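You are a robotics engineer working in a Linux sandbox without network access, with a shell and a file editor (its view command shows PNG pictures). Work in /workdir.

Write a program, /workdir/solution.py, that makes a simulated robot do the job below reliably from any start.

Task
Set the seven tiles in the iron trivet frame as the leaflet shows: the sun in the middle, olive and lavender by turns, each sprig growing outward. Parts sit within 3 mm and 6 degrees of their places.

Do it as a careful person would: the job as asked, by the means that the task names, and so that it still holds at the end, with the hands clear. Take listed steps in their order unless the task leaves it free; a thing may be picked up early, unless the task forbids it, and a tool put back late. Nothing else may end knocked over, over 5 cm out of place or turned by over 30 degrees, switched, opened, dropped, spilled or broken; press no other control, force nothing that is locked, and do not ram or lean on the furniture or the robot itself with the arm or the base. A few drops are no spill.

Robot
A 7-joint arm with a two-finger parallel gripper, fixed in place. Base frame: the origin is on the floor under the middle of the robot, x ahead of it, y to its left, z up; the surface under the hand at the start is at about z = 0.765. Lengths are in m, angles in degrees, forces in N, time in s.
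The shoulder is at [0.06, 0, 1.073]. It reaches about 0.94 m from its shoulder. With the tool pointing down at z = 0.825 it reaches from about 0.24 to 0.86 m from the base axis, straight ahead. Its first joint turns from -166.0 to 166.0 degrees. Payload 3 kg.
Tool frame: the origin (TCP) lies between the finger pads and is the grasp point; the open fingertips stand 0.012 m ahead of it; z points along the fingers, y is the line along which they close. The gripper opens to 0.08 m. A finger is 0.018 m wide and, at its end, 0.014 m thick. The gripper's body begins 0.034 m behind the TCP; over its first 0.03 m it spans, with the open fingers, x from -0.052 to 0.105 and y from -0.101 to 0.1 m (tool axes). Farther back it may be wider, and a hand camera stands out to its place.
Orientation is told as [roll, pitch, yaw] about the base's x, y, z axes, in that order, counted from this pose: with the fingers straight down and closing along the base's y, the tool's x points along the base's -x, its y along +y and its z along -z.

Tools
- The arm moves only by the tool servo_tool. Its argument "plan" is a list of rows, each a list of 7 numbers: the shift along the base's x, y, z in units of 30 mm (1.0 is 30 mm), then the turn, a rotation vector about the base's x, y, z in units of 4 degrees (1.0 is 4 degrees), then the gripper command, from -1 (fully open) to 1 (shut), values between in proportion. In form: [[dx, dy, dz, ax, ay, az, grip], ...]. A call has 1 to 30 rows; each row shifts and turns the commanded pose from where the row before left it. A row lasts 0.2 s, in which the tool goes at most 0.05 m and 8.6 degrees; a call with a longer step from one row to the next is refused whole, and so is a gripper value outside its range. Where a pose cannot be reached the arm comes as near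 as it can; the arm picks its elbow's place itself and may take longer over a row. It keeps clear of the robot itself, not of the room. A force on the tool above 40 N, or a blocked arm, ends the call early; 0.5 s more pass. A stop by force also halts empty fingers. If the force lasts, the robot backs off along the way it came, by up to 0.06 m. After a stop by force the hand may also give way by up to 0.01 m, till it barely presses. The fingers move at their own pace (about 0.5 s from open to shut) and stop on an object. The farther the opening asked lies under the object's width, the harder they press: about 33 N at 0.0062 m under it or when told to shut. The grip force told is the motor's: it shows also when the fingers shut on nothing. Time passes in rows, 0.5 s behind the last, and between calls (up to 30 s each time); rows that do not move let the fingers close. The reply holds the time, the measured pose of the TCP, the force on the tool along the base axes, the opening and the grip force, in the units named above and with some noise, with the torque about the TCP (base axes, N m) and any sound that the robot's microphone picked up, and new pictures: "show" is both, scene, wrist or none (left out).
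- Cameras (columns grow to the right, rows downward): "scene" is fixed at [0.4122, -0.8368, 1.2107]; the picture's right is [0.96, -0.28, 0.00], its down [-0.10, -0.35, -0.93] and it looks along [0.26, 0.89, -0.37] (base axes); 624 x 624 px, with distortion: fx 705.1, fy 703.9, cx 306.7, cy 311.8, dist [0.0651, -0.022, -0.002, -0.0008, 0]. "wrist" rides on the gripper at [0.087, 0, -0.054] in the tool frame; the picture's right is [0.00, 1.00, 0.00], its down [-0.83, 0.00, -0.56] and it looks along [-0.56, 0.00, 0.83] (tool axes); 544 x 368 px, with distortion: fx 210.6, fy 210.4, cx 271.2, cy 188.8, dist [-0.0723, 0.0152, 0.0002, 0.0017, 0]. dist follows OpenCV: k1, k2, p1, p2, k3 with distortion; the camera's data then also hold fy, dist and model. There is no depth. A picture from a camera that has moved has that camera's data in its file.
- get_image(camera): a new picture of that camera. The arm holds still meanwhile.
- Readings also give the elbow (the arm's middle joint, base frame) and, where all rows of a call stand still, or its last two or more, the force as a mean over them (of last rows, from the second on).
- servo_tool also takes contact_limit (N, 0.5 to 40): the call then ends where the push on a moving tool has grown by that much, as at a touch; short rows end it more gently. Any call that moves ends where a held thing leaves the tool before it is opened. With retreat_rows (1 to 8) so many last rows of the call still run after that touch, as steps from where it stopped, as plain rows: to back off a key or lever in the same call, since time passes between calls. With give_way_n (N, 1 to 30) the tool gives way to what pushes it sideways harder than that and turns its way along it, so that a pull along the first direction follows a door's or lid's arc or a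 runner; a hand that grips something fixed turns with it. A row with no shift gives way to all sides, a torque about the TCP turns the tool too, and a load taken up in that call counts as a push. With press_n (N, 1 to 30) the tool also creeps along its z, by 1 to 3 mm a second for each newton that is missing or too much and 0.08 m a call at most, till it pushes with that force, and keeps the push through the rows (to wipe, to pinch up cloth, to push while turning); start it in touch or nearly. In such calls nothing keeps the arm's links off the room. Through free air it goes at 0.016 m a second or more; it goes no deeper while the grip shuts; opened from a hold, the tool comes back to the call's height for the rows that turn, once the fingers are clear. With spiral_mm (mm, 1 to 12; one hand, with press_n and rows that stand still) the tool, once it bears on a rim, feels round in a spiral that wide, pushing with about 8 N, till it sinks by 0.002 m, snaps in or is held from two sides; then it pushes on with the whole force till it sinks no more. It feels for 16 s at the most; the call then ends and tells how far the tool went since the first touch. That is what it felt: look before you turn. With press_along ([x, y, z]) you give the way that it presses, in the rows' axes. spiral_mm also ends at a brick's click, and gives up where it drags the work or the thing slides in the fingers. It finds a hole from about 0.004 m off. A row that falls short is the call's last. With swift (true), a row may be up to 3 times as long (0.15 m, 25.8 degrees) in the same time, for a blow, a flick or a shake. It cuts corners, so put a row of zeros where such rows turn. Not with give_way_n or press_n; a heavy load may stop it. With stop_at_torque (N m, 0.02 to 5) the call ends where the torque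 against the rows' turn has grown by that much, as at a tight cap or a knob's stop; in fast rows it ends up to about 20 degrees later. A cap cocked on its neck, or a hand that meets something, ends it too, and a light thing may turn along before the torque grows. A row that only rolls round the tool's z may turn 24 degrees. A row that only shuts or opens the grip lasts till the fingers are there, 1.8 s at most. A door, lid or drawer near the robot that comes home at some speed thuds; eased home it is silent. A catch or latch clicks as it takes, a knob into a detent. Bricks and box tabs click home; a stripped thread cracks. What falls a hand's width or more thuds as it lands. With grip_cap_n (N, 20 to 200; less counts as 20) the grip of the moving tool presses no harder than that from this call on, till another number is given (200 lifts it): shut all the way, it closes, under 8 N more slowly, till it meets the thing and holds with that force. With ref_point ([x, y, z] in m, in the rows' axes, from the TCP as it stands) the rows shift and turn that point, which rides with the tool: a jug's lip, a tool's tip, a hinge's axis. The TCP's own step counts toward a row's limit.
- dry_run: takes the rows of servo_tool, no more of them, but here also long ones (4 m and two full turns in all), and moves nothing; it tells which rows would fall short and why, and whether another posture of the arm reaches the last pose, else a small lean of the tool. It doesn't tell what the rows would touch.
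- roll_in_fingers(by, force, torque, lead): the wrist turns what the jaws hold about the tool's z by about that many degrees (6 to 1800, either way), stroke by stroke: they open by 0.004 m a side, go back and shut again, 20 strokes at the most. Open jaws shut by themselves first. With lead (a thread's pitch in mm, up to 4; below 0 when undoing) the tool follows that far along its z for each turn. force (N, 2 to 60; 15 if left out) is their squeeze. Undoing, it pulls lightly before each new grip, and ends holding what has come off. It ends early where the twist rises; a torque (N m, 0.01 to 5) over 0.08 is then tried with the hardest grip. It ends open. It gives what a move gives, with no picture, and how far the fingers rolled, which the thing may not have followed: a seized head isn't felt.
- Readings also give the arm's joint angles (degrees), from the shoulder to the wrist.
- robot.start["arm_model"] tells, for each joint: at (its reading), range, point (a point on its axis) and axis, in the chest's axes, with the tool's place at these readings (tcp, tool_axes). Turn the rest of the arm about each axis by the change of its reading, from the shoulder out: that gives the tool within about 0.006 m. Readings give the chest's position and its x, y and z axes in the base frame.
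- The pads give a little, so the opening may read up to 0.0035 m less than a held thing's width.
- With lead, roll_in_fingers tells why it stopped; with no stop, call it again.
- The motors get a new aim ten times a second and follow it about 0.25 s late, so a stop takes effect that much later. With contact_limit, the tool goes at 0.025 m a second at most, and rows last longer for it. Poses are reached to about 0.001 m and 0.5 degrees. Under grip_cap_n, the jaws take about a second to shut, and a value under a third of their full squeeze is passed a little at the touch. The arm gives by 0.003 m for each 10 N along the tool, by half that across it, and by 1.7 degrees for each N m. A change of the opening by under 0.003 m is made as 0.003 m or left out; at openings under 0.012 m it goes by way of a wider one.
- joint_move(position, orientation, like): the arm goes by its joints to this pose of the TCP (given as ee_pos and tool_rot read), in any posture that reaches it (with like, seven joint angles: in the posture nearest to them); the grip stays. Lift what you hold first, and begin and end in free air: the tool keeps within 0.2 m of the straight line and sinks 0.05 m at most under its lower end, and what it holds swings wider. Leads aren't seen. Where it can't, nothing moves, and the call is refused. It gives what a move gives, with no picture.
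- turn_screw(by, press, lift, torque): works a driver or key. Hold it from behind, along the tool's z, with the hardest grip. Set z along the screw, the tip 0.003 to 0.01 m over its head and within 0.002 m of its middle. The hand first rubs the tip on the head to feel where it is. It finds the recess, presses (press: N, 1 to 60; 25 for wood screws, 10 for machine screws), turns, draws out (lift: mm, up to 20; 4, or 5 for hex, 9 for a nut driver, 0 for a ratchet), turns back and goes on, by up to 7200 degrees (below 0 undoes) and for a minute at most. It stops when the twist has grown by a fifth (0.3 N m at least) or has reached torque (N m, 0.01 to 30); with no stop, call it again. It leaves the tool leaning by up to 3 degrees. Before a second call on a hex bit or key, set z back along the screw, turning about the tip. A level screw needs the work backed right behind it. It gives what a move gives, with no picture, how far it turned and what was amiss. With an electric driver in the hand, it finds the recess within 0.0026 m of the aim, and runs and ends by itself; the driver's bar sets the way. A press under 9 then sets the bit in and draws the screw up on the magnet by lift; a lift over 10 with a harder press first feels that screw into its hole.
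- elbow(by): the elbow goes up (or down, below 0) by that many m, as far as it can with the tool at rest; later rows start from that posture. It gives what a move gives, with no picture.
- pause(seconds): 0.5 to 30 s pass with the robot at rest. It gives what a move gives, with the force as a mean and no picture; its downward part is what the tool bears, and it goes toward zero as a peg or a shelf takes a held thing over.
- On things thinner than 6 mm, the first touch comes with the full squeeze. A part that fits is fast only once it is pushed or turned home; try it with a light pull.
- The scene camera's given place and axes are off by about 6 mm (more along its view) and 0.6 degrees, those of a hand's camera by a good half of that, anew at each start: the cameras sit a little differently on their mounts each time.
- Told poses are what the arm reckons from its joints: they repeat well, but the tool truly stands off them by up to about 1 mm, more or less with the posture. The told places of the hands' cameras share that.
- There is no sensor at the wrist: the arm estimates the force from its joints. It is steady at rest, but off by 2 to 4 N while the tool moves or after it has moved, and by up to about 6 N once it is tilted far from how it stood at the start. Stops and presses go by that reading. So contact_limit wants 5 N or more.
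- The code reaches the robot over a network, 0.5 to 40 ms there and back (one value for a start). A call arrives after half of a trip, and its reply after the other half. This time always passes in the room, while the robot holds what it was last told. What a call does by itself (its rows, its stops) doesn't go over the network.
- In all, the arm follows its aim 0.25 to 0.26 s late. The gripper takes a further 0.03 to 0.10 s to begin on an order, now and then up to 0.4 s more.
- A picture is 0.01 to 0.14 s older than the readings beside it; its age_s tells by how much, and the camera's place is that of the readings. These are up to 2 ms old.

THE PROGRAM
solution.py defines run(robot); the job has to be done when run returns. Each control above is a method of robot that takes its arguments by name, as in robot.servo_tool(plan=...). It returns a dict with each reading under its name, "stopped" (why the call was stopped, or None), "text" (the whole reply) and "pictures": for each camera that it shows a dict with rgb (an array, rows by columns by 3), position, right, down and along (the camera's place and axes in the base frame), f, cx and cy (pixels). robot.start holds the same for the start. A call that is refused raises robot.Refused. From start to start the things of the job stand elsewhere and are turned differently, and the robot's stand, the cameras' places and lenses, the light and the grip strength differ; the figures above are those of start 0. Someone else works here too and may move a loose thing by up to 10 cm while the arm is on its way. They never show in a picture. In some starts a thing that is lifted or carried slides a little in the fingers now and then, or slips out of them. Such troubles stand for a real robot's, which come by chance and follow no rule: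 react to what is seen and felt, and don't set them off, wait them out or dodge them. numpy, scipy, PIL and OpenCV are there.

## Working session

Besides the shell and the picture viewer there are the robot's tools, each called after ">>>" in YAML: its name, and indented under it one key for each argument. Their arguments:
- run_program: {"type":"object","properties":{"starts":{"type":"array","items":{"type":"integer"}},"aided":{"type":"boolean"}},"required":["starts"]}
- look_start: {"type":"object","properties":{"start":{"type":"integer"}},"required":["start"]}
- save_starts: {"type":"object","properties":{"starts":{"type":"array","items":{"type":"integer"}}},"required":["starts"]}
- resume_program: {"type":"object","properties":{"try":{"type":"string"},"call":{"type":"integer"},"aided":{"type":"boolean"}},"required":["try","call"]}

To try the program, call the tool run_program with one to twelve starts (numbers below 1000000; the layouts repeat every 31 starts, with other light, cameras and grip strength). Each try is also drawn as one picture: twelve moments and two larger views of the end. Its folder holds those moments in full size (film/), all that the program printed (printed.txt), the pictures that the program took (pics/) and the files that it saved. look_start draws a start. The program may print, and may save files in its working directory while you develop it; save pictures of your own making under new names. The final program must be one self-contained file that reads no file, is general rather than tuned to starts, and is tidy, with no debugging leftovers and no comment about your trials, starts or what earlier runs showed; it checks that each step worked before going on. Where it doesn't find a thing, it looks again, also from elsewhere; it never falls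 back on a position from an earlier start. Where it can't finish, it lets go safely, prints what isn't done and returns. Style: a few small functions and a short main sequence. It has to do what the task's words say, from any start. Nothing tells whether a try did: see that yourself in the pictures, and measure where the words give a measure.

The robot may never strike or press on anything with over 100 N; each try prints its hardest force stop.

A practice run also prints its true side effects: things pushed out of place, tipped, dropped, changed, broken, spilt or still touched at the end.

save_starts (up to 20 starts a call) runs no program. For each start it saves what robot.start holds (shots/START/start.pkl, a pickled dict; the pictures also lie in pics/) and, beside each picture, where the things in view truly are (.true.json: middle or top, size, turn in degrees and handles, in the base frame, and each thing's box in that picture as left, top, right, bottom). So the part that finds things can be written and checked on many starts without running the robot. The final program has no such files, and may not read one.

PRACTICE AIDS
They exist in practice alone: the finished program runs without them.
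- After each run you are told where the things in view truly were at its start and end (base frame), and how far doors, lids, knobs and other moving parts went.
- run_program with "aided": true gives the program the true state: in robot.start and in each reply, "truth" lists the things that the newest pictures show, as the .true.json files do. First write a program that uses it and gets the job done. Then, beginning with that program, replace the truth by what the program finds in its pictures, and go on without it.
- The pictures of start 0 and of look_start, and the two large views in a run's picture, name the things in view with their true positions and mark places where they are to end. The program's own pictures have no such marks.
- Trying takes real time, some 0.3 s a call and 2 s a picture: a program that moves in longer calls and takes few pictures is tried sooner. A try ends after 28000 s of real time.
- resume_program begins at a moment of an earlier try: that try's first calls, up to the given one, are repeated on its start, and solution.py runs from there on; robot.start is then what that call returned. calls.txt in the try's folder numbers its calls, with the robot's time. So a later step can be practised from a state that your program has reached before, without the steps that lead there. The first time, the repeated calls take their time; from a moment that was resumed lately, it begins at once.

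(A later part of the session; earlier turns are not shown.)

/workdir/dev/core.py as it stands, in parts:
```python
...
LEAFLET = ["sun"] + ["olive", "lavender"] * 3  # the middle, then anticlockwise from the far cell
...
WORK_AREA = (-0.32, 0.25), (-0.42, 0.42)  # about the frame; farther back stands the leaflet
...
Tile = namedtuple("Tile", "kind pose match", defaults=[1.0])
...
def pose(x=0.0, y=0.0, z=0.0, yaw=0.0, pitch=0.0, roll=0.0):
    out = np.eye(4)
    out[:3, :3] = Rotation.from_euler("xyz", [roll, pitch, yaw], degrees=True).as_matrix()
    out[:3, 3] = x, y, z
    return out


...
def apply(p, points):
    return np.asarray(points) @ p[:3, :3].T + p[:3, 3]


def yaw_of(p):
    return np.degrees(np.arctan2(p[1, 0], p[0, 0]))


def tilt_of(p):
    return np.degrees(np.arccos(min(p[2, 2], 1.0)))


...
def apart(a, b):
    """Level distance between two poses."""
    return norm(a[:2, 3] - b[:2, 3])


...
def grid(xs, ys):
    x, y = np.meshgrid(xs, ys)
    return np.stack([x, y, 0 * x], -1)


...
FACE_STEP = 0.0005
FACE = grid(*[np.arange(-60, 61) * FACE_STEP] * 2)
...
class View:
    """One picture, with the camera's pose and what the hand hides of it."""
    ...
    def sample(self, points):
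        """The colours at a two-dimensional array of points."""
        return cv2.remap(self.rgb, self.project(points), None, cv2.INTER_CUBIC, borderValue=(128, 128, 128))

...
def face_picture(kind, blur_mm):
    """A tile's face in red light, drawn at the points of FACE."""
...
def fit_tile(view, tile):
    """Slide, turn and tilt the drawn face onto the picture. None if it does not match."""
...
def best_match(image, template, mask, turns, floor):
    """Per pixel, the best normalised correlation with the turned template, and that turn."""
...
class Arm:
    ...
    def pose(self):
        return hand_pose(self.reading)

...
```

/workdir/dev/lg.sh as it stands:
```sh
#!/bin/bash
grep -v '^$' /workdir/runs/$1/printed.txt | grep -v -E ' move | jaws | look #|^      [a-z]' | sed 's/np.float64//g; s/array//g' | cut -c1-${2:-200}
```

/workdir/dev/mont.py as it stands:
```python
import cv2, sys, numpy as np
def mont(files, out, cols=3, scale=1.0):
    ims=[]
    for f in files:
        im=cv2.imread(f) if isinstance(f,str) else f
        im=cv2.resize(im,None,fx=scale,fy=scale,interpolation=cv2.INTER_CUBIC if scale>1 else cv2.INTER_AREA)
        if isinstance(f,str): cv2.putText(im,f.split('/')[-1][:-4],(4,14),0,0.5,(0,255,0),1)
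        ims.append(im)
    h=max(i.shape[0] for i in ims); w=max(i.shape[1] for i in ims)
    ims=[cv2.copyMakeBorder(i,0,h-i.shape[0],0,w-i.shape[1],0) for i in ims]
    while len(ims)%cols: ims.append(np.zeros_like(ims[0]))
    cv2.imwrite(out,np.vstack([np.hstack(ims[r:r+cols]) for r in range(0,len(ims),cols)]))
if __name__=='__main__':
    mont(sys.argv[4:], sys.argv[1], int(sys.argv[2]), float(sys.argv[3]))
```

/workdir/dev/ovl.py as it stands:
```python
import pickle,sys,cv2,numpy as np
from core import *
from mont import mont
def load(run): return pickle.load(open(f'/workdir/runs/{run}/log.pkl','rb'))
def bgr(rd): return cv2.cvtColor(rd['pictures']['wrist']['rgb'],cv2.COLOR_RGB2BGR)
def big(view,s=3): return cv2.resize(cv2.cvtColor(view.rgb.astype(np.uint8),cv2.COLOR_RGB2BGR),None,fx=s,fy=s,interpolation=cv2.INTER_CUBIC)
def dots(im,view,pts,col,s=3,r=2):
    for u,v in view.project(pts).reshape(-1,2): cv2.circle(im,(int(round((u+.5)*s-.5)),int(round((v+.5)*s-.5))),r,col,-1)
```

>>> run_program:
  starts: [10,20,29,22,17,25]
  aided: true

```text
start 10: the program ran to its end; ended at 370 s after 235 calls; force stops 0; side effects: none; picture: runs/010_start10/film.png
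truly, at the start (base frame, m): iron trivet frame middle [0.468, 0.48, 0.773], turned -46.0 degrees; sun tile middle [0.598, 0.372, 0.781], turned -36.0 degrees; olive tile middle [0.314, 0.582, 0.781], turned -158.0 degrees; lavender tile middle [0.584, 0.285, 0.781], turned -116.0 degrees; olive tile middle [0.687, 0.38, 0.781], turned 69.0 degrees; lavender tile middle [0.351, 0.701, 0.781], turned 118.0 degrees; olive tile middle [0.701, 0.466, 0.781], turned -21.0 degrees; lavender tile middle [0.461, 0.729, 0.781], turned -146.0 degrees
truly, at the end (base frame, m): iron trivet frame middle [0.468, 0.48, 0.773], turned -46.0 degrees; sun tile middle [0.468, 0.48, 0.785], turned -47.0 degrees; olive tile middle [0.507, 0.517, 0.785], turned -46.0 degrees; lavender tile middle [0.455, 0.533, 0.785], turned 14.0 degrees; olive tile middle [0.416, 0.495, 0.785], turned 74.0 degrees; lavender tile middle [0.428, 0.442, 0.785], turned 134.0 degrees; olive tile middle [0.482, 0.426, 0.785], turned -167.0 degrees; lavender tile middle [0.521, 0.465, 0.785], turned -106.0 degrees; painted tile tray middle [0.381, 0.673, 0.771], turned -41.0 degrees; painted tile tray middle [0.643, 0.376, 0.771], turned -46.0 degrees; trivet leaflet middle [0.71, 0.785, 0.898], turned -47.0 degrees
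 [460.1 479.8 843. ] wt 0 err [-0.3 -0.1  0.2]  False gap 0.08 [0.5, 0.4, 0.0]  
   367.5 look #57
SITS 4 True 0.96 [ 0.1 -0.5 -0.4 -0.2 -1.3 -0.2] truth lav d=[ 0.1  0.  -0.4] dyaw -0.4 tilt 0
SITS 5 True 0.99 [ 0.8  0.1 -1.1  0.6  0.5 -0.3] truth oli d=[-0.9 -0.2 -1.1] dyaw 0.5 tilt 0
SITS 6 True 0.97 [-0.2  0.6 -0.5  0.2  0.6  0.1] truth lav d=[-0.9 -0.1 -0.5] dyaw -0.1 tilt 0
   369.6 move [460.  479.6 943. ] wt 0 err [0.1 0.6 0.2]  False gap 0.08 [0.7, -1.7, 0.1]  
all seven tiles are set

start 20: the program ran to its end; ended at 493 s after 294 calls; force stops 0; side effects: none; picture: runs/010_start20/film.png
truly, at the start (base frame, m): iron trivet frame middle [0.551, 0.418, 0.773], turned -48.0 degrees; sun tile middle [0.669, 0.301, 0.781], turned -36.0 degrees; olive tile middle [0.375, 0.503, 0.781], turned -38.0 degrees; lavender tile middle [0.655, 0.214, 0.781], turned -116.0 degrees; olive tile middle [0.758, 0.309, 0.781], turned 69.0 degrees; lavender tile middle [0.438, 0.607, 0.781], turned 155.0 degrees; olive tile middle [0.772, 0.395, 0.781], turned -21.0 degrees; lavender tile middle [0.526, 0.637, 0.781], turned -151.0 degrees
truly, at the end (base frame, m): iron trivet frame middle [0.54, 0.423, 0.773], turned -55.0 degrees; sun tile middle [0.54, 0.422, 0.785], turned -55.0 degrees; olive tile middle [0.585, 0.454, 0.785], turned -55.0 degrees; lavender tile middle [0.535, 0.476, 0.785], turned 5.0 degrees; olive tile middle [0.491, 0.446, 0.785], turned 65.0 degrees; lavender tile middle [0.496, 0.391, 0.785], turned 125.0 degrees; olive tile middle [0.546, 0.369, 0.785], turned -175.0 degrees; lavender tile middle [0.59, 0.401, 0.785], turned -115.0 degrees; painted tile tray middle [0.442, 0.588, 0.771], turned -46.0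 degrees; painted tile tray middle [0.713, 0.305, 0.771], turned -46.0 degrees; trivet leaflet middle [0.789, 0.672, 0.898], turned -41.0 degrees
 move [533.5 426.1 843.8] wt 0 err [0.2 0.2 0.3]  False gap 0.0802 [0.6, -2.3, -1.4]  
   491.5 look #77
SITS 4 True 0.96 [ 0.6  0.6 -0.  -0.1 -1.2  0.1] truth lav d=[0.6 1.1 0.8] dyaw 0.3 tilt 0
SITS 5 True 0.99 [-0.1  0.3 -0.6  0.8  0.3  0.3] truth oli d=[0.5 1.1 0.2] dyaw 0.5 tilt 0
SITS 6 True 0.97 [-0.2  0.2  0.1  0.3  0.5  0.3] truth lav d=[0.7 0.7 0.9] dyaw 0.5 tilt 0
   493.5 move [533.7 426.4 944.1] wt 0 err [-0.8  0.   0.3]  False gap 0.0802 [0.6, 0.0, -0.6]  
all seven tiles are set

start 29: the program ran to its end; ended at 352 s after 224 calls; force stops 0; side effects: none; picture: runs/010_start29/film.png
truly, at the start (base frame, m): iron trivet frame middle [0.62, -0.092, 0.773], turned -91.0 degrees; sun tile middle [0.636, -0.26, 0.781], turned -81.0 degrees; olive tile middle [0.58, 0.104, 0.781], turned 104.0 degrees; lavender tile middle [0.564, -0.312, 0.781], turned -161.0 degrees; olive tile middle [0.704, -0.318, 0.781], turned 24.0 degrees; lavender tile middle [0.688, 0.158, 0.781], turned -117.0 degrees; olive tile middle [0.776, -0.266, 0.781], turned -66.0 degrees; lavender tile middle [0.788, 0.162, 0.781], turned 87.0 degrees
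truly, at the end (base frame, m): iron trivet frame middle [0.62, -0.092, 0.773], turned -91.0 degrees; sun tile middle [0.62, -0.092, 0.785], turned -91.0 degrees; olive tile middle [0.594, -0.044, 0.785], turned 29.0 degrees; lavender tile middle [0.649, -0.045, 0.785], turned -32.0 degrees; olive tile middle [0.592, -0.138, 0.785], turned 148.0 degrees; lavender tile middle [0.647, -0.14, 0.785], turned -151.0 degrees; olive tile middle [0.674, -0.093, 0.785], turned -91.0 degrees; lavender tile middle [0.566, -0.091, 0.785], turned 89.0 degrees; painted tile tray middle [0.67, -0.289, 0.771], turned -91.0 degrees; painted tile tray middle [0.693, 0.134, 0.771], turned -77.0 degrees; trivet leaflet middle [1.003, -0.123, 0.898], turned -93.0 degrees
3 tilt 0
SITS 3 True 0.99 [ 0.3 -0.4 -0.5 -0.4  0.2 -0.2] truth oli d=[-0.4  0.9 -0.3] dyaw -0.1 tilt 0
SITS 4 True 0.96 [-0.8  0.2 -0.1 -0.3 -1.7 -0.2] truth lav d=[0.2 0.5 0.1] dyaw -0.1 tilt 0
SITS 5 True 0.99 [-0.4  0.6 -0.6  0.6  0.4 -0.1] truth oli d=[ 0.7  0.1 -0.4] dyaw 1.0 tilt 0
SITS 6 True 0.96 [ 0.6  0.4 -0.   0.1  0.6  0.2] truth lav d=[0.1 0.8 0.2] dyaw 0.3 tilt 0
   352.3 move [661.7 -98.1 947.8] wt -0 err [0.3 0.  0.3]  False gap 0.08 [-1.8, -1.1, 2.8]  
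all seven tiles are set

start 22: the program ran to its end; ended at 367 s after 230 calls; force stops 0; side effects: none; picture: runs/010_start22/film.png
truly, at the start (base frame, m): iron trivet frame middle [0.534, 0.404, 0.773], turned -44.0 degrees; sun tile middle [0.669, 0.301, 0.781], turned -36.0 degrees; olive tile middle [0.379, 0.519, 0.781], turned 8.0 degrees; lavender tile middle [0.655, 0.214, 0.781], turned -116.0 degrees; olive tile middle [0.758, 0.309, 0.781], turned 69.0 degrees; lavender tile middle [0.408, 0.62, 0.781], turned -82.0 degrees; olive tile middle [0.772, 0.396, 0.781], turned -21.0 degrees; lavender tile middle [0.506, 0.66, 0.781], turned -147.0 degrees
truly, at the end (base frame, m): iron trivet frame middle [0.534, 0.404, 0.773], turned -44.0 degrees; sun tile middle [0.534, 0.404, 0.785], turned -44.0 degrees; olive tile middle [0.573, 0.443, 0.785], turned -44.0 degrees; lavender tile middle [0.519, 0.456, 0.785], turned 16.0 degrees; olive tile middle [0.482, 0.417, 0.785], turned 76.0 degrees; lavender tile middle [0.497, 0.365, 0.785], turned 136.0 degrees; olive tile middle [0.55, 0.352, 0.785], turned -164.0 degrees; lavender tile middle [0.587, 0.39, 0.785], turned -104.0 degrees; painted tile tray middle [0.713, 0.305, 0.771], turned -46.0 degrees; painted tile tray middle [0.427, 0.603, 0.771], turned -42.0 degrees; trivet leaflet middle [0.835, 0.656, 0.898], turned -54.0 degrees
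ilt 0
SITS 3 True 0.99 [-0.1 -0.1 -0.6 -0.2  0.1 -0.1] truth oli d=[-0.1 -0.  -0.2] dyaw 0.1 tilt 0
SITS 4 True 0.97 [-0.4 -0.  -0.1 -0.3 -2.1 -0.2] truth lav d=[ 0.3 -0.1  0.3] dyaw 0.1 tilt 0
SITS 5 True 0.99 [ 0.   0.8 -0.6  0.4  0.3 -0.2] truth oli d=[ 0.8 -0.1 -0.2] dyaw 0.0 tilt 0
SITS 6 True 0.98 [-0.2 -0.1 -0.1 -0.1  0.7  0.3] truth lav d=[0.5 1.  0.3] dyaw 0.6 tilt 0
   366.7 move [567.2 432.1 947.2] wt -0 err [-0.1 -0.4 -0.1]  False gap 0.08 [2.1, -2.1, 0.0]  
all seven tiles are set

start 17: the program ran to its end; ended at 356 s after 210 calls; force stops 1, the hardest at 40 N; side effects: none; picture: runs/010_start17/film.png
truly, at the start (base frame, m): iron trivet frame middle [0.468, 0.48, 0.773], turned -46.0 degrees; sun tile middle [0.598, 0.372, 0.781], turned -36.0 degrees; olive tile middle [0.316, 0.578, 0.781], turned 4.0 degrees; lavender tile middle [0.584, 0.285, 0.781], turned -116.0 degrees; olive tile middle [0.687, 0.38, 0.781], turned 69.0 degrees; lavender tile middle [0.354, 0.676, 0.781], turned -86.0 degrees; olive tile middle [0.701, 0.466, 0.781], turned -21.0 degrees; lavender tile middle [0.455, 0.708, 0.781], turned -151.0 degrees; painted tile tray middle [0.643, 0.376, 0.771], turned -46.0 degrees
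truly, at the end (base frame, m): iron trivet frame middle [0.468, 0.48, 0.773], turned -46.0 degrees; sun tile middle [0.468, 0.48, 0.785], turned -46.0 degrees; olive tile middle [0.508, 0.517, 0.785], turned -46.0 degrees; lavender tile middle [0.455, 0.533, 0.785], turned 13.0 degrees; olive tile middle [0.416, 0.495, 0.785], turned 74.0 degrees; lavender tile middle [0.429, 0.442, 0.785], turned 133.0 degrees; olive tile middle [0.481, 0.427, 0.785], turned -166.0 degrees; lavender tile middle [0.52, 0.465, 0.785], turned -107.0 degrees; painted tile tray middle [0.371, 0.658, 0.771], turned -46.0 degrees; painted tile tray middle [0.643, 0.376, 0.771], turned -46.0 degrees; trivet leaflet middle [0.78, 0.735, 0.898], turned -41.0 degrees
.5 479.3 843.6] wt -0 err [ 0.4 -0.4 -0.1]  False gap 0.08 [-1.2, 1.3, 0.1]  
   353.6 look #57
SITS 4 True 0.98 [-0.5 -0.7 -0.1  0.  -1.5 -0.2] truth lav d=[-0.5  0.3  0.5] dyaw 0.9 tilt 0
SITS 5 True 0.99 [-0.9  0.6 -0.6  0.4  0.3  0.6] truth oli d=[ 0.4  0.5 -0. ] dyaw 0.8 tilt 0
SITS 6 True 0.99 [-0.4  0.7 -0.   0.3  0.7 -0.6] truth lav d=[-0.   0.3  0.6] dyaw 0.5 tilt 0
   355.6 move [460.8 479.  943.4] wt -0 err [-0.7 -0.2  0.4]  False gap 0.08 [-0.2, 0.7, -0.7]  
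all seven tiles are set

start 25: the program ran to its end; ended at 395 s after 247 calls; force stops 0; side effects: none; picture: runs/010_start25/film.png
truly, at the start (base frame, m): iron trivet frame middle [0.62, -0.042, 0.773], turned -91.0 degrees; sun tile middle [0.636, -0.21, 0.781], turned -81.0 degrees; olive tile middle [0.583, 0.135, 0.781], turned -41.0 degrees; lavender tile middle [0.564, -0.262, 0.781], turned -161.0 degrees; olive tile middle [0.704, -0.268, 0.781], turned 24.0 degrees; lavender tile middle [0.679, 0.178, 0.781], turned -131.0 degrees; olive tile middle [0.776, -0.216, 0.781], turned -66.0 degrees; lavender tile middle [0.773, 0.129, 0.781], turned 164.0 degrees
truly, at the end (base frame, m): iron trivet frame middle [0.62, -0.042, 0.773], turned -91.0 degrees; sun tile middle [0.62, -0.042, 0.785], turned -92.0 degrees; olive tile middle [0.674, -0.044, 0.785], turned -92.0 degrees; lavender tile middle [0.648, 0.005, 0.785], turned -32.0 degrees; olive tile middle [0.594, 0.005, 0.785], turned 28.0 degrees; lavender tile middle [0.646, -0.089, 0.785], turned -152.0 degrees; olive tile middle [0.592, -0.088, 0.785], turned 148.0 degrees; lavender tile middle [0.565, -0.04, 0.785], turned 89.0 degrees; painted tile tray middle [0.67, -0.239, 0.771], turned -91.0 degrees; painted tile tray middle [0.678, 0.153, 0.771], turned -91.0 degrees; trivet leaflet middle [1.012, -0.079, 0.898], turned -93.0 degrees
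TS 3 True 0.99 [-0.6  1.8 -1.8 -0.4 -0.1  0.4] truth oli d=[-0.8  1.3 -1.4] dyaw -0.2 tilt 0
SITS 4 True 0.98 [ 1.1  1.3 -1.4 -0.3 -2.3  1.4] truth lav d=[-1.   0.6 -1. ] dyaw -0.2 tilt 0
SITS 5 True 0.99 [ 0.7  1.2 -2.2  0.1  0.3  0.5] truth oli d=[-1.1  0.2 -1.8] dyaw -0.0 tilt 0
SITS 6 True 0.98 [-0.5 -0.7 -1.6  0.4  0.9  0.8] truth lav d=[-2.2  0.1 -1.2] dyaw 0.3 tilt 0
   395.2 move [662.2 -43.8 947.5] wt -0 err [-0.1  0.   0.3]  False gap 0.0802 [1.4, 0.8, -2.2]  
all seven tiles are set
```

```bash
cd /workdir; for s in 10 20 29 22 17 25; do echo == $s; dev/lg.sh 010_start$s 150 | grep -E 'PREP|setback|NOFIT|RAISED|letting'; done; grep -v '^$' runs/010_start17/printed.txt | sed 's/np.float64//g; s/array//g' | grep -B14 -A12 -m1 -i -E 'force on|40 N|above' | cut -c1-220
```

```text
== 10
PREP None [467.8 479.7 777.    0.    0.   43.8] [ 0.   0.7  8.  -0.1 -0.   0.5]
HOLD [  1.3  -0.   -6.   -6.1  10.4 -30.6] NOFIT truth oli d=[-0.9  0.5 -0.2] dyaw 0.6 tilt 0
HOLD [  1.3  -0.   -6.   -6.1  10.4 -30.6] NOFIT truth oli d=[-0.8  0.9 -0.2] dyaw 0.6 tilt 0
AIM 6 RAISED [468.  480.  777.    0.    0.   43.6]
setback: the tile needs another grip
SITS 4 None NOFIT None
== 20
PREP None [551.5 419.2 777.8   0.    0.   41.4] [-0.3  0.7  9.  -0.2 -0.  -0.1]
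MEAS NOFIT RAISED
setback: the olive tile is not where it was seen
setback: the tile slipped from the fingers
setback: the tile slipped from the fingers
AIM 6 RAISED [541.3 423.9 777.8   0.    0.   35.1]
setback: the tile slipped from the fingers
AIM 6 RAISED [541.4 422.  777.8   0.    0.   36.5]
setback: the tile needs another grip
SITS 4 None NOFIT None
== 29
PREP None [620.1 -91.1 777.2   0.    0.   -1. ] [-3.  -2.9  3.4 -0.1  0.3 -0.2]
MEAS NOFIT RAISED
setback: the olive tile is not where it was seen
AIM 6 RAISED [620.3 -91.2 777.2   0.    0.   -0.5]
setback: the tile slipped from the fingers
== 22
PREP None [534.8 404.1 777.4   0.    0.   46.3] [-2.6 -3.5 -3.3  0.3  0.6 -0.2]
AIM 5 RAISED [534.9 404.1 777.4   0.    0.   45.9]
setback: the tile needs another grip
== 17
PREP None [467.8 479.6 777.6   0.    0.   44.2] [-0.2  1.8  1.  -0.7  0.6 -0.6]
MEAS NOFIT RAISED
setback: the olive tile is not where it was seen
MEAS NOFIT RAISED
setback: the olive tile is not where it was seen
MEAS NOFIT RAISED
setback: the olive tile is not where it was seen
SITS 4 None NOFIT None
== 25
PREP None [619.2 -42.3 777.4   0.    0.   -1.7] [-0.9 -1.9 -5.  -0.3  0.3  0.2]
MEAS NOFIT RAISED
setback: the lavender tile is not where it was seen
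setback: the tile slipped from the fingers
AIM 6 RAISED [617.9 -38.  777.4   0.    0.   -8.2]
setback: the cell is not where it was
     0.7 look #0
     4.0 move [ 452.9  457.1 1017. ] wt 0 err [ 0.4  0.3 -1.5]  False gap 0.08 [-1.1, 0.1, 0.6]  
     4.7 look #1
     6.5 move [480.9 490.9 897. ] wt 0 err [-0.2  0.2  0.7]  False gap 0.08 [-1.4, 0.5, 0.2]  
     7.2 look #2
     8.9 move [466.  476.6 809. ] wt -6 err [-0.6 -0.4  0. ]  False gap 0.08 [-1.0, 1.2, 0.5]  
    10.0 jaws 0.0 0.0 28.8
    11.5 move [466.  476.6 796. ] wt -6 err [-0.   0.4 -0.1] feel False gap 0.0 [-0.7, 1.9, 0.4]  
    14.2 move [466.  476.6 783. ] wt -6 err [0.5 0.4 6.6] feel True gap 0.0 [0.7, 0.6, 0.7] stopped in row 11: the force on the tool changed by as much as was asked; the commanded pose now lies on the r 
    15.3 move [466.  476.6 827.6] wt -6 err [-0.3 -0.4 -0.7]  False gap 0.0 [1.4, 0.1, -1.1]  
    16.4 jaws 0.08 0.08 0.1
    18.7 move [511.2 468.2 837.6] wt -56 err [ 0.1  0.4 -0.6]  False gap 0.08 [-1.4, 0.2, 0.8]  
    19.4 look #3
    21.9 move [482.2 495.6 897.6] wt 0 err [0.5 0.1 0.1]  False gap 0.08 [-0.4, 0.8, 0.6]  
    22.6 look #4
    24.9 move [458.4 521.9 837.6] wt 47 err [ 0.2 -0.2  0.5]  False gap 0.08 [-1.8, 1.0, 0.1]  
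    25.6 look #5
    28.5 move [427.7 483.6 857.6] wt 117 err [-0.3 -0.   0.3]  False gap 0.08 [-0.4, 0.7, -0.2]  
    29.2 look #6
PREP None [467.8 479.6 777.6   0.    0.   44.2] [-0.2  1.8  1.  -0.7  0.6 -0.6]
    33.7 move [ 489.2  491.5 1017.6] wt 0 err [-0.5 -0.6  0.5]  False gap 0.08 [0.5, 0.9, -0.4]  
```

```bash
cd /workdir; dev/lg.sh 010_start20 130 | grep -E 'AIM|FOLLOW|GRIP|setback|set tile'
```

```text
FOLLOW True [551.7 418.9 777.8   0.    0.   41.4]
GRIP 0 [671.4 300.5 786.3  -1.1  -0.2  53.7] [ 0.  0.  4.  0.  0. 30.]
AIM 0 None [551.4 419.1 777.8   0.    0.   41.3]
set tile 1 of 7 (sun)
FOLLOW True [551.8 418.8 777.8   0.    0.   41.4]
GRIP 1 [374.7 505.6 787.4   0.3  -0.   51.5] [ 0.  0.  4.  0.  0. 30.]
setback: the olive tile is not where it was seen
FOLLOW True [551.5 418.9 777.8   0.    0.   41.4]
GRIP 1 [409.6 547.7 787.2   0.4  -0.2  53.2] [ 0.  0.  4.  0.  0. 30.]
AIM 1 None [551.3 419.3 777.8   0.    0.   41.2]
set tile 2 of 7 (olive)
FOLLOW True [551.7 419.  777.8   0.    0.   41.4]
GRIP 2 [654.8 216.  790.9  -0.1   0.6 -26.5] [ 0.  0.  4.  0.  0. 30.]
AIM 2 None [551.5 419.1 777.8   0.    0.   41.5]
set tile 3 of 7 (lavender)
FOLLOW True [551.5 419.  777.8   0.    0.   41.5]
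GRIP 3 [761.  308.5 786.9   0.1   0.2 158.6] [   0.    0.    4.    0.    0. -150.]
AIM 3 None [551.5 419.1 777.8   0.    0.   41.5]
set tile 4 of 7 (olive)
FOLLOW True [551.6 419.  777.8   0.    0.   41.4]
GRIP 4 [ 439.2  608.1  789.2   -0.7   -0.6 -115. ] [   0.    0.    4.    0.    0. -150.]
setback: the tile slipped from the fingers
FOLLOW True [551.2 419.  777.8   0.    0.   41.3]
GRIP 4 [ 439.9  608.   789.8    1.    -1.6 -115.5] [  0.   0.   9.   0.   0. 150.]
AIM 4 None [551.8 418.6 777.8   0.    0.   41.3]
set tile 5 of 7 (lavender)
FOLLOW True [551.7 419.2 777.8   0.    0.   41.3]
GRIP 5 [776.  395.9 786.2  -0.4  -0.2  69. ] [ -1.1   0.6   9.9   0.    6.  150. ]
AIM 5 None [551.4 419.1 777.8   0.    0.   41.5]
setback: the tile slipped from the fingers
FOLLOW True [541.9 425.  777.8   0.    0.   35.3]
GRIP 5 [546.  369.9 791.7   1.6  -0.1 -84.8] [   0.    0.    9.    0.    0. -150.]
AIM 5 None [541.2 423.9 777.8   0.    0.   35.2]
set tile 6 of 7 (olive)
FOLLOW True [541.3 423.9 777.8   0.    0.   35.1]
GRIP 6 [526.9 637.6 790.4   0.3  -0.4 -61.5] [-0.  -1.3  9.9  0.  -6.  90. ]
AIM 6 RAISED [541.3 423.9 777.8   0.    0.   35.1]
setback: the tile slipped from the fingers
FOLLOW True [541.  424.3 777.8   0.    0.   35.1]
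FOLLOW True [541.6 424.2 777.8   0.    0.   35.1]
FOLLOW True [541.  423.8 777.8   0.    0.   35.1]
FOLLOW True [541.1 423.3 777.8   0.    0.   35.5]
FOLLOW False [541.1 423.3 777.8   0.    0.   35.5]
FOLLOW True [541.4 422.  777.8   0.    0.   36.5]
FOLLOW True [541.4 422.  777.8   0.    0.   36.5]
FOLLOW False [541.4 422.  777.8   0.    0.   36.5]
FOLLOW False [541.4 422.  777.8   0.    0.   36.5]
GRIP 6 [636.8 490.8 790.6 -22.8  12.3 -29.9] [ -0.   -3.7   6.2   0.  -18.   90. ]
AIM 6 RAISED [541.4 422.  777.8   0.    0.   36.5]
setback: the tile needs another grip
FOLLOW True [540.6 421.  777.8   0.    0.   37.5]
GRIP 6 [398.6 287.2 781.    0.7   0.7 -29.5] [ 0.  0.  9.  0.  0. 90.]
AIM 6 None [541.3 424.3 777.8   0.    0.   35.2]
set tile 7 of 7 (lavender)
FOLLOW True [541.3 424.3 777.8   0.    0.   35.2]
```

```bash
cd /workdir; show(){ grep -v '^$' runs/$1/printed.txt | sed 's/np.float64//g; s/array//g' | grep -v '^      [a-z]' | awk -v a=$2 -v b=$3 '{ if ($1+0>0) t=$1+0; if (t>=a && t<=b) print }' | cut -c1-210; }; declare -f show > dev/show.sh; grep -n 'stopped' runs/010_start17/printed.txt | grep -v 'as much as was asked' | cut -c1-250; grep -i -n -E 'stop|force' runs/010_start17/calls.txt | head; grep -n 'slipped' -B3 runs/010_start20/printed.txt | cut -c1-220
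```

```text
287:   302.8 move [483.3 427.1 801.3] wt 149 err [-0.2  0.4  4.7] feel True gap 0.049 [-0.8, 0.8, 0.5] stopped in row 9: the force on the tool passed its limit at 40 N (the readings are from after the stop); the c 
219-   213.4 move [439.  607.7 793.8] wt 37 err [-0.3 -0.3  0.2]  False gap 0.0638 [-0.2, -0.3, -0.7]  
220-   214.8 jaws 0.0 0.0494 27.3
221-   216.1 move [438.6 608.3 829.8] wt 36 err [0.2 0.6 0.5]  RAISED gap 0.0 [2.2, 0.3, -0.2] stopped in row 4: the held thing left the tool; the commanded pose is now the measured one 
222:setback: the tile slipped from the fingers
--
286-   286.1 look #47
287-HOLD [   1.3   -0.4   -9.4    3.5    4.6 -150.1] 0.99 truth oli d=[1.  1.6 0.4] dyaw -0.2 tilt 1
288-   287.7 move [561.9 365.5 809.8] wt 36 err [ 2.8 -2.2  1.7]  RAISED gap 0.0 [-0.6, -0.6, -0.3] stopped in row 2: the held thing left the tool; the commanded pose is now the measured one 
289:setback: the tile slipped from the fingers
--
346-   347.4 move [525.8 638.2 835.7] wt -25 err [-0.4 -0.1 -0.4]  False gap 0.049 [-0.2, -1.0, -1.8]  
347-   349.6 move [611.2 445.2 835.7] wt 26 err [-1.5  1.  -0.3]  RAISED gap 0.0 [0.4, 0.5, -0.8] stopped in row 9: the held thing left the tool; the commanded pose is now the measured one 
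348-AIM 6 RAISED [541.3 423.9 777.8   0.    0.   35.1]
349:setback: the tile slipped from the fingers
```

```bash
cd /workdir; grep -v '^$' runs/010_start17/printed.txt | sed 's/np.float64//g; s/array//g' | grep -E 'True gap|RAISED|GRIP|MEAS|setback|set tile' | cut -c1-150
```

```text
    14.2 move [466.  476.6 783. ] wt -6 err [0.5 0.4 6.6] feel True gap 0.0 [0.7, 0.6, 0.7] stopped in row 11: the force on the tool changed by as muc
GRIP 0 [601.2 371.7 785.   -1.8  -0.2  54.1] [ 0.  0.  4.  0.  0. 30.]
MEAS 0.99 [597.6 371.6 789.2   0.    0.   54.4] truth sun d=[-0.4 -0.4  0.2] dyaw 0.4 tilt 0
MEAS 0.99 [597.5 371.6 789.3   0.    0.   54.3] truth sun d=[-0.5 -0.4  0.3] dyaw 0.3 tilt 0
    62.7 move [468.5 479.3 794.5] wt 25 err [0.3 0.5 2.7] feel True gap 0.0493 [-1.0, 0.2, 1.7] stopped in row 11: the force on the tool changed by as
set tile 1 of 7 (sun)
GRIP 1 [313.7 579.4 784.7   0.5  -0.9  93.9] [ 0.  0.  4.  0.  0. 30.]
MEAS 0.99 [315.9 578.4 789.    0.    0.   94.3] truth oli d=[-0.1  0.4 -0. ] dyaw 0.3 tilt 0
MEAS 0.98 [316.2 578.  789.2   0.    0.   94.4] truth oli d=[ 0.2 -0.   0.2] dyaw 0.4 tilt 0
    97.8 move [508.1 516.9 794.9] wt 25 err [-0.   0.3  2.6] feel True gap 0.0493 [-1.4, 1.5, 0.4] stopped in row 11: the force on the tool changed by
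set tile 2 of 7 (olive)
GRIP 2 [585.3 285.8 789.2   0.    0.8 -26. ] [ 0.  0.  4.  0.  0. 30.]
MEAS 0.99 [583.7 285.1 789.5   0.    0.  -25.6] truth lav d=[-0.3  0.1  0.5] dyaw 0.4 tilt 0
MEAS 0.98 [583.7 285.  789.4   0.    0.  -25.6] truth lav d=[-0.3 -0.   0.4] dyaw 0.4 tilt 0
   135.4 move [455.6 531.9 793.7] wt 80 err [ 0.3 -0.2  3.3] feel True gap 0.0493 [-0.4, 0.9, 0.5] stopped in row 11: the force on the tool changed by
set tile 3 of 7 (lavender)
GRIP 3 [694.4 379.8 782.1  -1.    1.2 158.8] [   0.    0.    4.    0.    0. -150.]
MEAS 0.99 [687.4 379.7 789.1   0.    0.  159.4] truth oli d=[ 0.4 -0.3  0.1] dyaw 0.4 tilt 0
MEAS 0.98 [687.  379.8 789.3   0.    0.  159.3] truth oli d=[-0.  -0.2  0.3] dyaw 0.3 tilt 0
   176.8 move [416.2 494.2 794.3] wt -40 err [0.4 0.5 3. ] feel True gap 0.0493 [-1.8, 0.4, 0.4] stopped in row 11: the force on the tool changed by a
set tile 4 of 7 (olive)
GRIP 4 [351.9 676.9 787.6   0.9  -1.1   3.5] [   0.    0.    4.    0.    0. -150.]
MEAS 0.98 [353.9 676.6 789.3   0.    0.    4.3] truth lav d=[-0.1  0.6  0.3] dyaw 0.3 tilt 0
MEAS 0.97 [354.  676.7 789.3   0.    0.    4.4] truth lav d=[0.  0.7 0.3] dyaw 0.4 tilt 0
   217.8 move [429.  441.  794.3] wt 24 err [-0.3  0.5  3.1] feel True gap 0.0493 [-1.1, 1.1, -0.5] stopped in row 11: the force on the tool changed b
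set tile 5 of 7 (lavender)
GRIP 5 [708.  468.6 782.5  -0.3  -1.1  69.8] [ -2.2  -1.2   5.6   0.  -12.   30. ]
MEAS NOFIT RAISED
setback: the olive tile is not where it was seen
GRIP 5 [707.  468.6 783.1  -1.1  -0.6  69.4] [ -1.1   0.6   9.9   0.    6.  150. ]
MEAS NOFIT RAISED
setback: the olive tile is not where it was seen
GRIP 5 [705.9 468.5 784.3  -0.1  -0.9  69.3] [ 0.   1.3  9.9  0.   6.  90. ]
MEAS NOFIT RAISED
setback: the olive tile is not where it was seen
GRIP 5 [707.1 468.7 783.4  -0.8  -0.9  69.7] [  0.    1.3   9.9   0.   -6.  -90. ]
MEAS 0.99 [701.4 466.2 788.6   0.    0.   69.1] truth oli d=[ 0.4  0.2 -0.4] dyaw 0.1 tilt 0
MEAS 0.97 [700.9 466.4 789.3   0.    0.   69. ] truth oli d=[-0.1  0.4  0.3] dyaw -0.0 tilt 0
   302.8 move [483.3 427.1 801.3] wt 149 err [-0.2  0.4  4.7] feel True gap 0.049 [-0.8, 0.8, 0.5] stopped in row 9: the force on the tool passed its 
set tile 6 of 7 (olive)
GRIP 6 [453.5 711.1 786.5   2.4   0.  -61.3] [-0.  -1.3  9.9  0.  -6.  90. ]
MEAS 0.98 [455.4 708.7 788.6   0.    0.  -60.8] truth lav d=[ 0.4  0.7 -0.4] dyaw 0.2 tilt 0
MEAS 0.97 [454.9 708.6 789.1   0.    0.  -60.8] truth lav d=[-0.1  0.6  0.1] dyaw 0.2 tilt 0
   340.7 move [520.4 462.6 800.1] wt 29 err [ 0.2 -0.2  5.7] feel True gap 0.049 [-1.5, 2.4, -0.8] stopped in row 9: the force on the tool changed by 
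set tile 7 of 7 (lavender)
```

```bash
cd /workdir; source dev/show.sh; show 010_start20 349 400 | grep -E 'look|FOLLOW|GRIP' | cut -c1-60 | tr '\n' ';'; echo; grep -v '^$' runs/010_start10/printed.txt | grep -B1 NOFIT | cut -c1-60; echo; grep -v '^$' runs/010_start25/printed.txt | sed 's/np.float64//g; s/array//g' | grep -E 'look|FOLLOW|GRIP|AIM|setback|HOLD|MEAS' | sed -n '/GRIP 6/,$p' | cut -c1-120 | head -40
```

```text
   354.2 look #57;FOLLOW True [541.  424.3 777.8   0.    0.   35.1];   361.8 look #58;FOLLOW True [541.6 424.2 777.8   0.    0.   35.1];   369.4 look #59;FOLLOW True [541.  423.8 777.8   0.    0.   35.1];   376.0 look #60;FOLLOW True [541.1 423.3 777.8   0.    0.   35.5];   383.5 look #61;FOLLOW False [541.1 423.3 777.8   0.    0.   35.5];   390.8 look #62;FOLLOW True [541.4 422.  777.8   0.    0.   36.5];   398.3 look #63;FOLLOW True [541.4 422.  777.8   0.    0.   36.5];
   266.8 look #42
HOLD [  1.3  -0.   -6.   -6.1  10.4 -30.6] NOFIT truth oli d
--
   270.9 look #43
HOLD [  1.3  -0.   -6.   -6.1  10.4 -30.6] NOFIT truth oli d
--
SITS 3 True 0.99 [-0.1 -0.4 -0.7 -0.4  0.3 -0.2] truth oli d
SITS 4 None NOFIT None

GRIP 6 [681.3 180.  785.8   1.2  -0.4 -42.1] [ 0.  0.  9.  0.  0. 90.]
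   301.0 look #46
MEAS 0.98 [678.4 177.6 788.5   0.    0.  -41.7] truth lav d=[-0.6 -0.4 -0.5] dyaw -0.7 tilt 0
   305.9 look #47
MEAS 0.98 [678.2 177.7 788.8   0.    0.  -41.6] truth lav d=[-0.8 -0.3 -0.2] dyaw -0.6 tilt 0
setback: the tile slipped from the fingers
   314.5 look #48
FOLLOW True [617.9 -38.  777.4   0.    0.   -8.2]
GRIP 6 [678.9 174.7 787.1   2.    1.6 -44.3] [ 0.  0.  9.  0.  0. 30.]
   320.9 look #49
MEAS 0.98 [677.9 174.5 789.3   0.    0.  -44.7] truth lav d=[-1.1 -0.5  0.3] dyaw -0.7 tilt 0
   325.6 look #50
MEAS 0.98 [678.2 174.5 789.3   0.    0.  -44.7] truth lav d=[-0.8 -0.5  0.3] dyaw -0.7 tilt 0
   333.2 look #51
HOLD [ -0.2  -0.8  -9.1   0.1   0.4 -30.4] 0.97 truth lav d=[-0.6 -1.2 -0.2] dyaw -0.1 tilt 0
AIM 6 RAISED [617.9 -38.  777.4   0.    0.   -8.2]
setback: the cell is not where it was
   335.1 look #52
HOLD [ -0.4  -0.9  -9.    0.1   0.4 -30.4] 0.98 truth lav d=[-1.  -0.5  0.3] dyaw -0.1 tilt 0
   349.7 look #53
FOLLOW True [616.9 -45.6 777.4   0.    0.    1.8]
GRIP 6 [413.  -51.3 779.8   1.3   1.1 -65.4] [ 0.  0.  9.  0.  0. 90.]
   355.7 look #54
MEAS 0.98 [412.7 -51.  780.    0.    0.  -65.8] truth lav d=[-0.3 -0.  -1. ] dyaw -0.8 tilt 0
   360.6 look #55
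MEAS 0.97 [412.6 -50.8 780.3   0.    0.  -65.7] truth lav d=[-0.4  0.2 -0.7] dyaw -0.7 tilt 0
   369.1 look #56
HOLD [ -0.5  -0.5  -9.7   0.2   0.3 -90.2] 0.97 truth lav d=[-0.4  0.2 -1.2] dyaw -0.5 tilt 0
AIM 6 None [619.6 -40.7 777.4   0.    0.   -2.6]
   373.3 look #57
HOLD [ -0.1  -0.5  -9.8   0.2   0.3 -90.3] 0.97 truth lav d=[ 0.2  0.7 -1.8] dyaw -0.6 tilt 1
   387.1 look #58
   390.0 look #59
FOLLOW True [619.6 -40.7 777.4   0.    0.   -2.6]
   392.6 look #60
```

```bash
cd /workdir/dev; cat > t14.py <<'E'
from ovl import *
A=load('010_start20'); B=load('010_start10'); C=load('010_start25')
ims=[bgr(A[i]) for i in (47,48,57,58,59,65)]+[bgr(B[42]),bgr(C[48]),bgr(C[53])]
mont(ims,'/workdir/pics/a.png',3,0.95)
print([t for t in A[57]['truth'] if t['tilt']>3])
E
python3 t14.py
```

```text
[{'name': 'lavender tile', 'centre': [0.632, 0.488, 0.783], 'size': [0.058, 0.05, 0.016], 'yaw': -114.0, 'tilt': 26, 'foot_top_z': [0.759, 0.806]}]
```

View /workdir/pics/a.png

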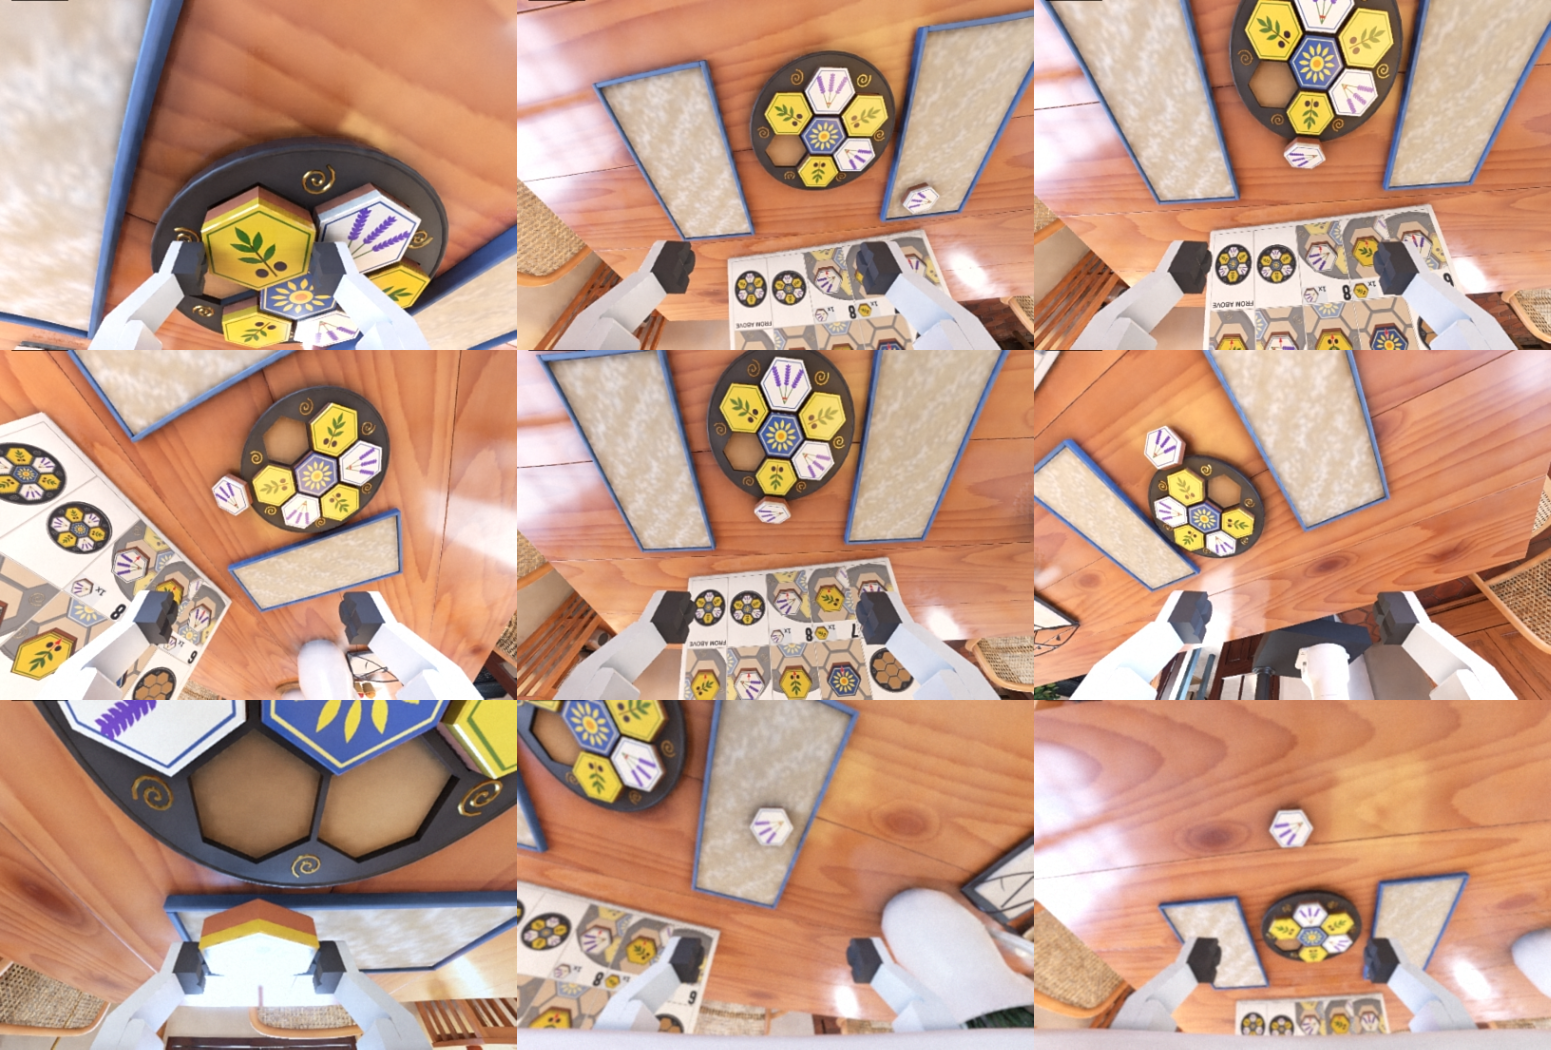

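```bash
cd /workdir/dev; cat > t15.py <<'E'
from ovl import *
import core
A=load('010_start20')
tr=np.array([.6345,.4895,.7905])
c=pose(*tr[:2],0.791,35)
for i in range(57,66):
    v=View(A[i],'wrist',A[i]['mount'])
    area=grid(*[np.arange(-0.045,0.045,0.0015)]*2)
    image=cv2.GaussianBlur(v.sample(apply(c,area))[...,0],None,0.7)
    disc=norm(FACE[::3,::3],axis=-1)<0.022
    score,turn=best_match(image,face_picture('lavender',1.6)[::3,::3],disc,np.arange(0,360,10),5)
    score[norm(area,axis=-1)>0.015]=0
    b=np.unravel_index(score.argmax(),score.shape)
    g=Tile('lavender',c@pose(*area[b],turn[b]))
    r=fit_tile(v,g)
    print(i,round(norm(v.eye-tr),2),score[b].round(2),round(yaw_of(g.pose)),r and (round(r.match,2),round(tilt_of(r.pose))))
E
python3 t15.py
```

```text
57 0.28 0.5 -35 (np.float64(0.93), 25)
58 0.27 0.62 -35 (np.float64(0.97), 25)
59 0.32 0.45 -35 (np.float64(0.93), 24)
60 0.33 0.55 -25 (np.float64(0.97), 26)
61 0.33 0.49 -35 (np.float64(0.95), 25)
62 0.43 0.5 -155 None
63 0.31 0.48 -45 None
64 0.39 0.37 -45 (np.float64(0.85), 19)
65 0.33 0.73 -35 (np.float64(0.98), 26)
```

```bash
cd /workdir/dev; cat > t16.py <<'E'
from ovl import *
import core
A=load('010_start20')
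tr=pose(.6345,.4895,.7905)
c=pose(.551,.419,0.791,41)
for i in range(57,66):
    view=View(A[i],'wrist',A[i]['mount'])
    xs,ys=WORK_AREA
    area = grid(np.arange(*xs, 3 * FACE_STEP), np.arange(*ys, 3 * FACE_STEP))
    image = cv2.GaussianBlur(view.sample(apply(c, area))[..., 0], None, 0.7)
    disc = norm(FACE[::3, ::3], axis=-1) < 0.022
    out=[]
    for floor in (5,15,25):
        guesses=[]
        for kind in dict.fromkeys(LEAFLET):
            turns = np.arange(0, 30 if kind == "sun" else 360, 10)
            score, turn = best_match(image, face_picture(kind, 1.6)[::3, ::3], disc, turns, floor)
            peaks = np.argwhere((score > 0.3) & (score == cv2.dilate(score, np.ones((15, 15)))))
            guesses += [Tile(kind, c @ pose(*area[i, j], turn[i, j]), score[i, j]) for i, j in peaks]
        guesses.sort(key=lambda g:-g.match)
        r=[k for k,g in enumerate(guesses) if g.kind=='lavender' and apart(g.pose,tr)<0.015]
        near=[g for g in guesses if apart(g.pose,tr)<0.12 and g.kind=='lavender' and apart(g.pose,c)>0.09]
        rn=[k for k,g in enumerate(near) if apart(g.pose,tr)<0.015]
        out.append((floor,r[:1],rn[:1],r and round(guesses[r[0]].match,2),sum(g.match>0.42 for g in guesses)))
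    print(i,out)
E
python3 t16.py | sed 's/np.float[0-9]*//g; s/np.int64//g'
```

```text
57 [(5, [115], [5], (0.52), (289)), (15, [144], [11], (0.47), (209)), (25, [191], [13], (0.4), (148))]
58 [(5, [45], [0], (0.64), (315)), (15, [54], [1], (0.58), (214)), (25, [75], [1], (0.49), (161))]
59 [(5, [220], [13], (0.47), (323)), (15, [227], [10], (0.42), (223)), (25, [242], [14], (0.35), (144))]
60 [(5, [68], [2], (0.54), (244)), (15, [80], [8], (0.49), (166)), (25, [112], [11], (0.42), (113))]
61 [(5, [155], [11], (0.48), (227)), (15, [155], [8], (0.43), (159)), (25, [163], [9], (0.36), (124))]
62 [(5, [], [], [], (428)), (15, [359], [20], (0.35), (263)), (25, [], [], [], (199))]
63 [(5, [134], [11], (0.48), (223)), (15, [88], [9], (0.46), (133)), (25, [76], [5], (0.43), (87))]
64 [(5, [483], [25], (0.38), (372)), (15, [344], [20], (0.32), (240)), (25, [], [], [], (163))]
65 [(5, [8], [0], (0.73), (367)), (15, [25], [0], (0.66), (221)), (25, [45], [0], (0.56), (180))]
```

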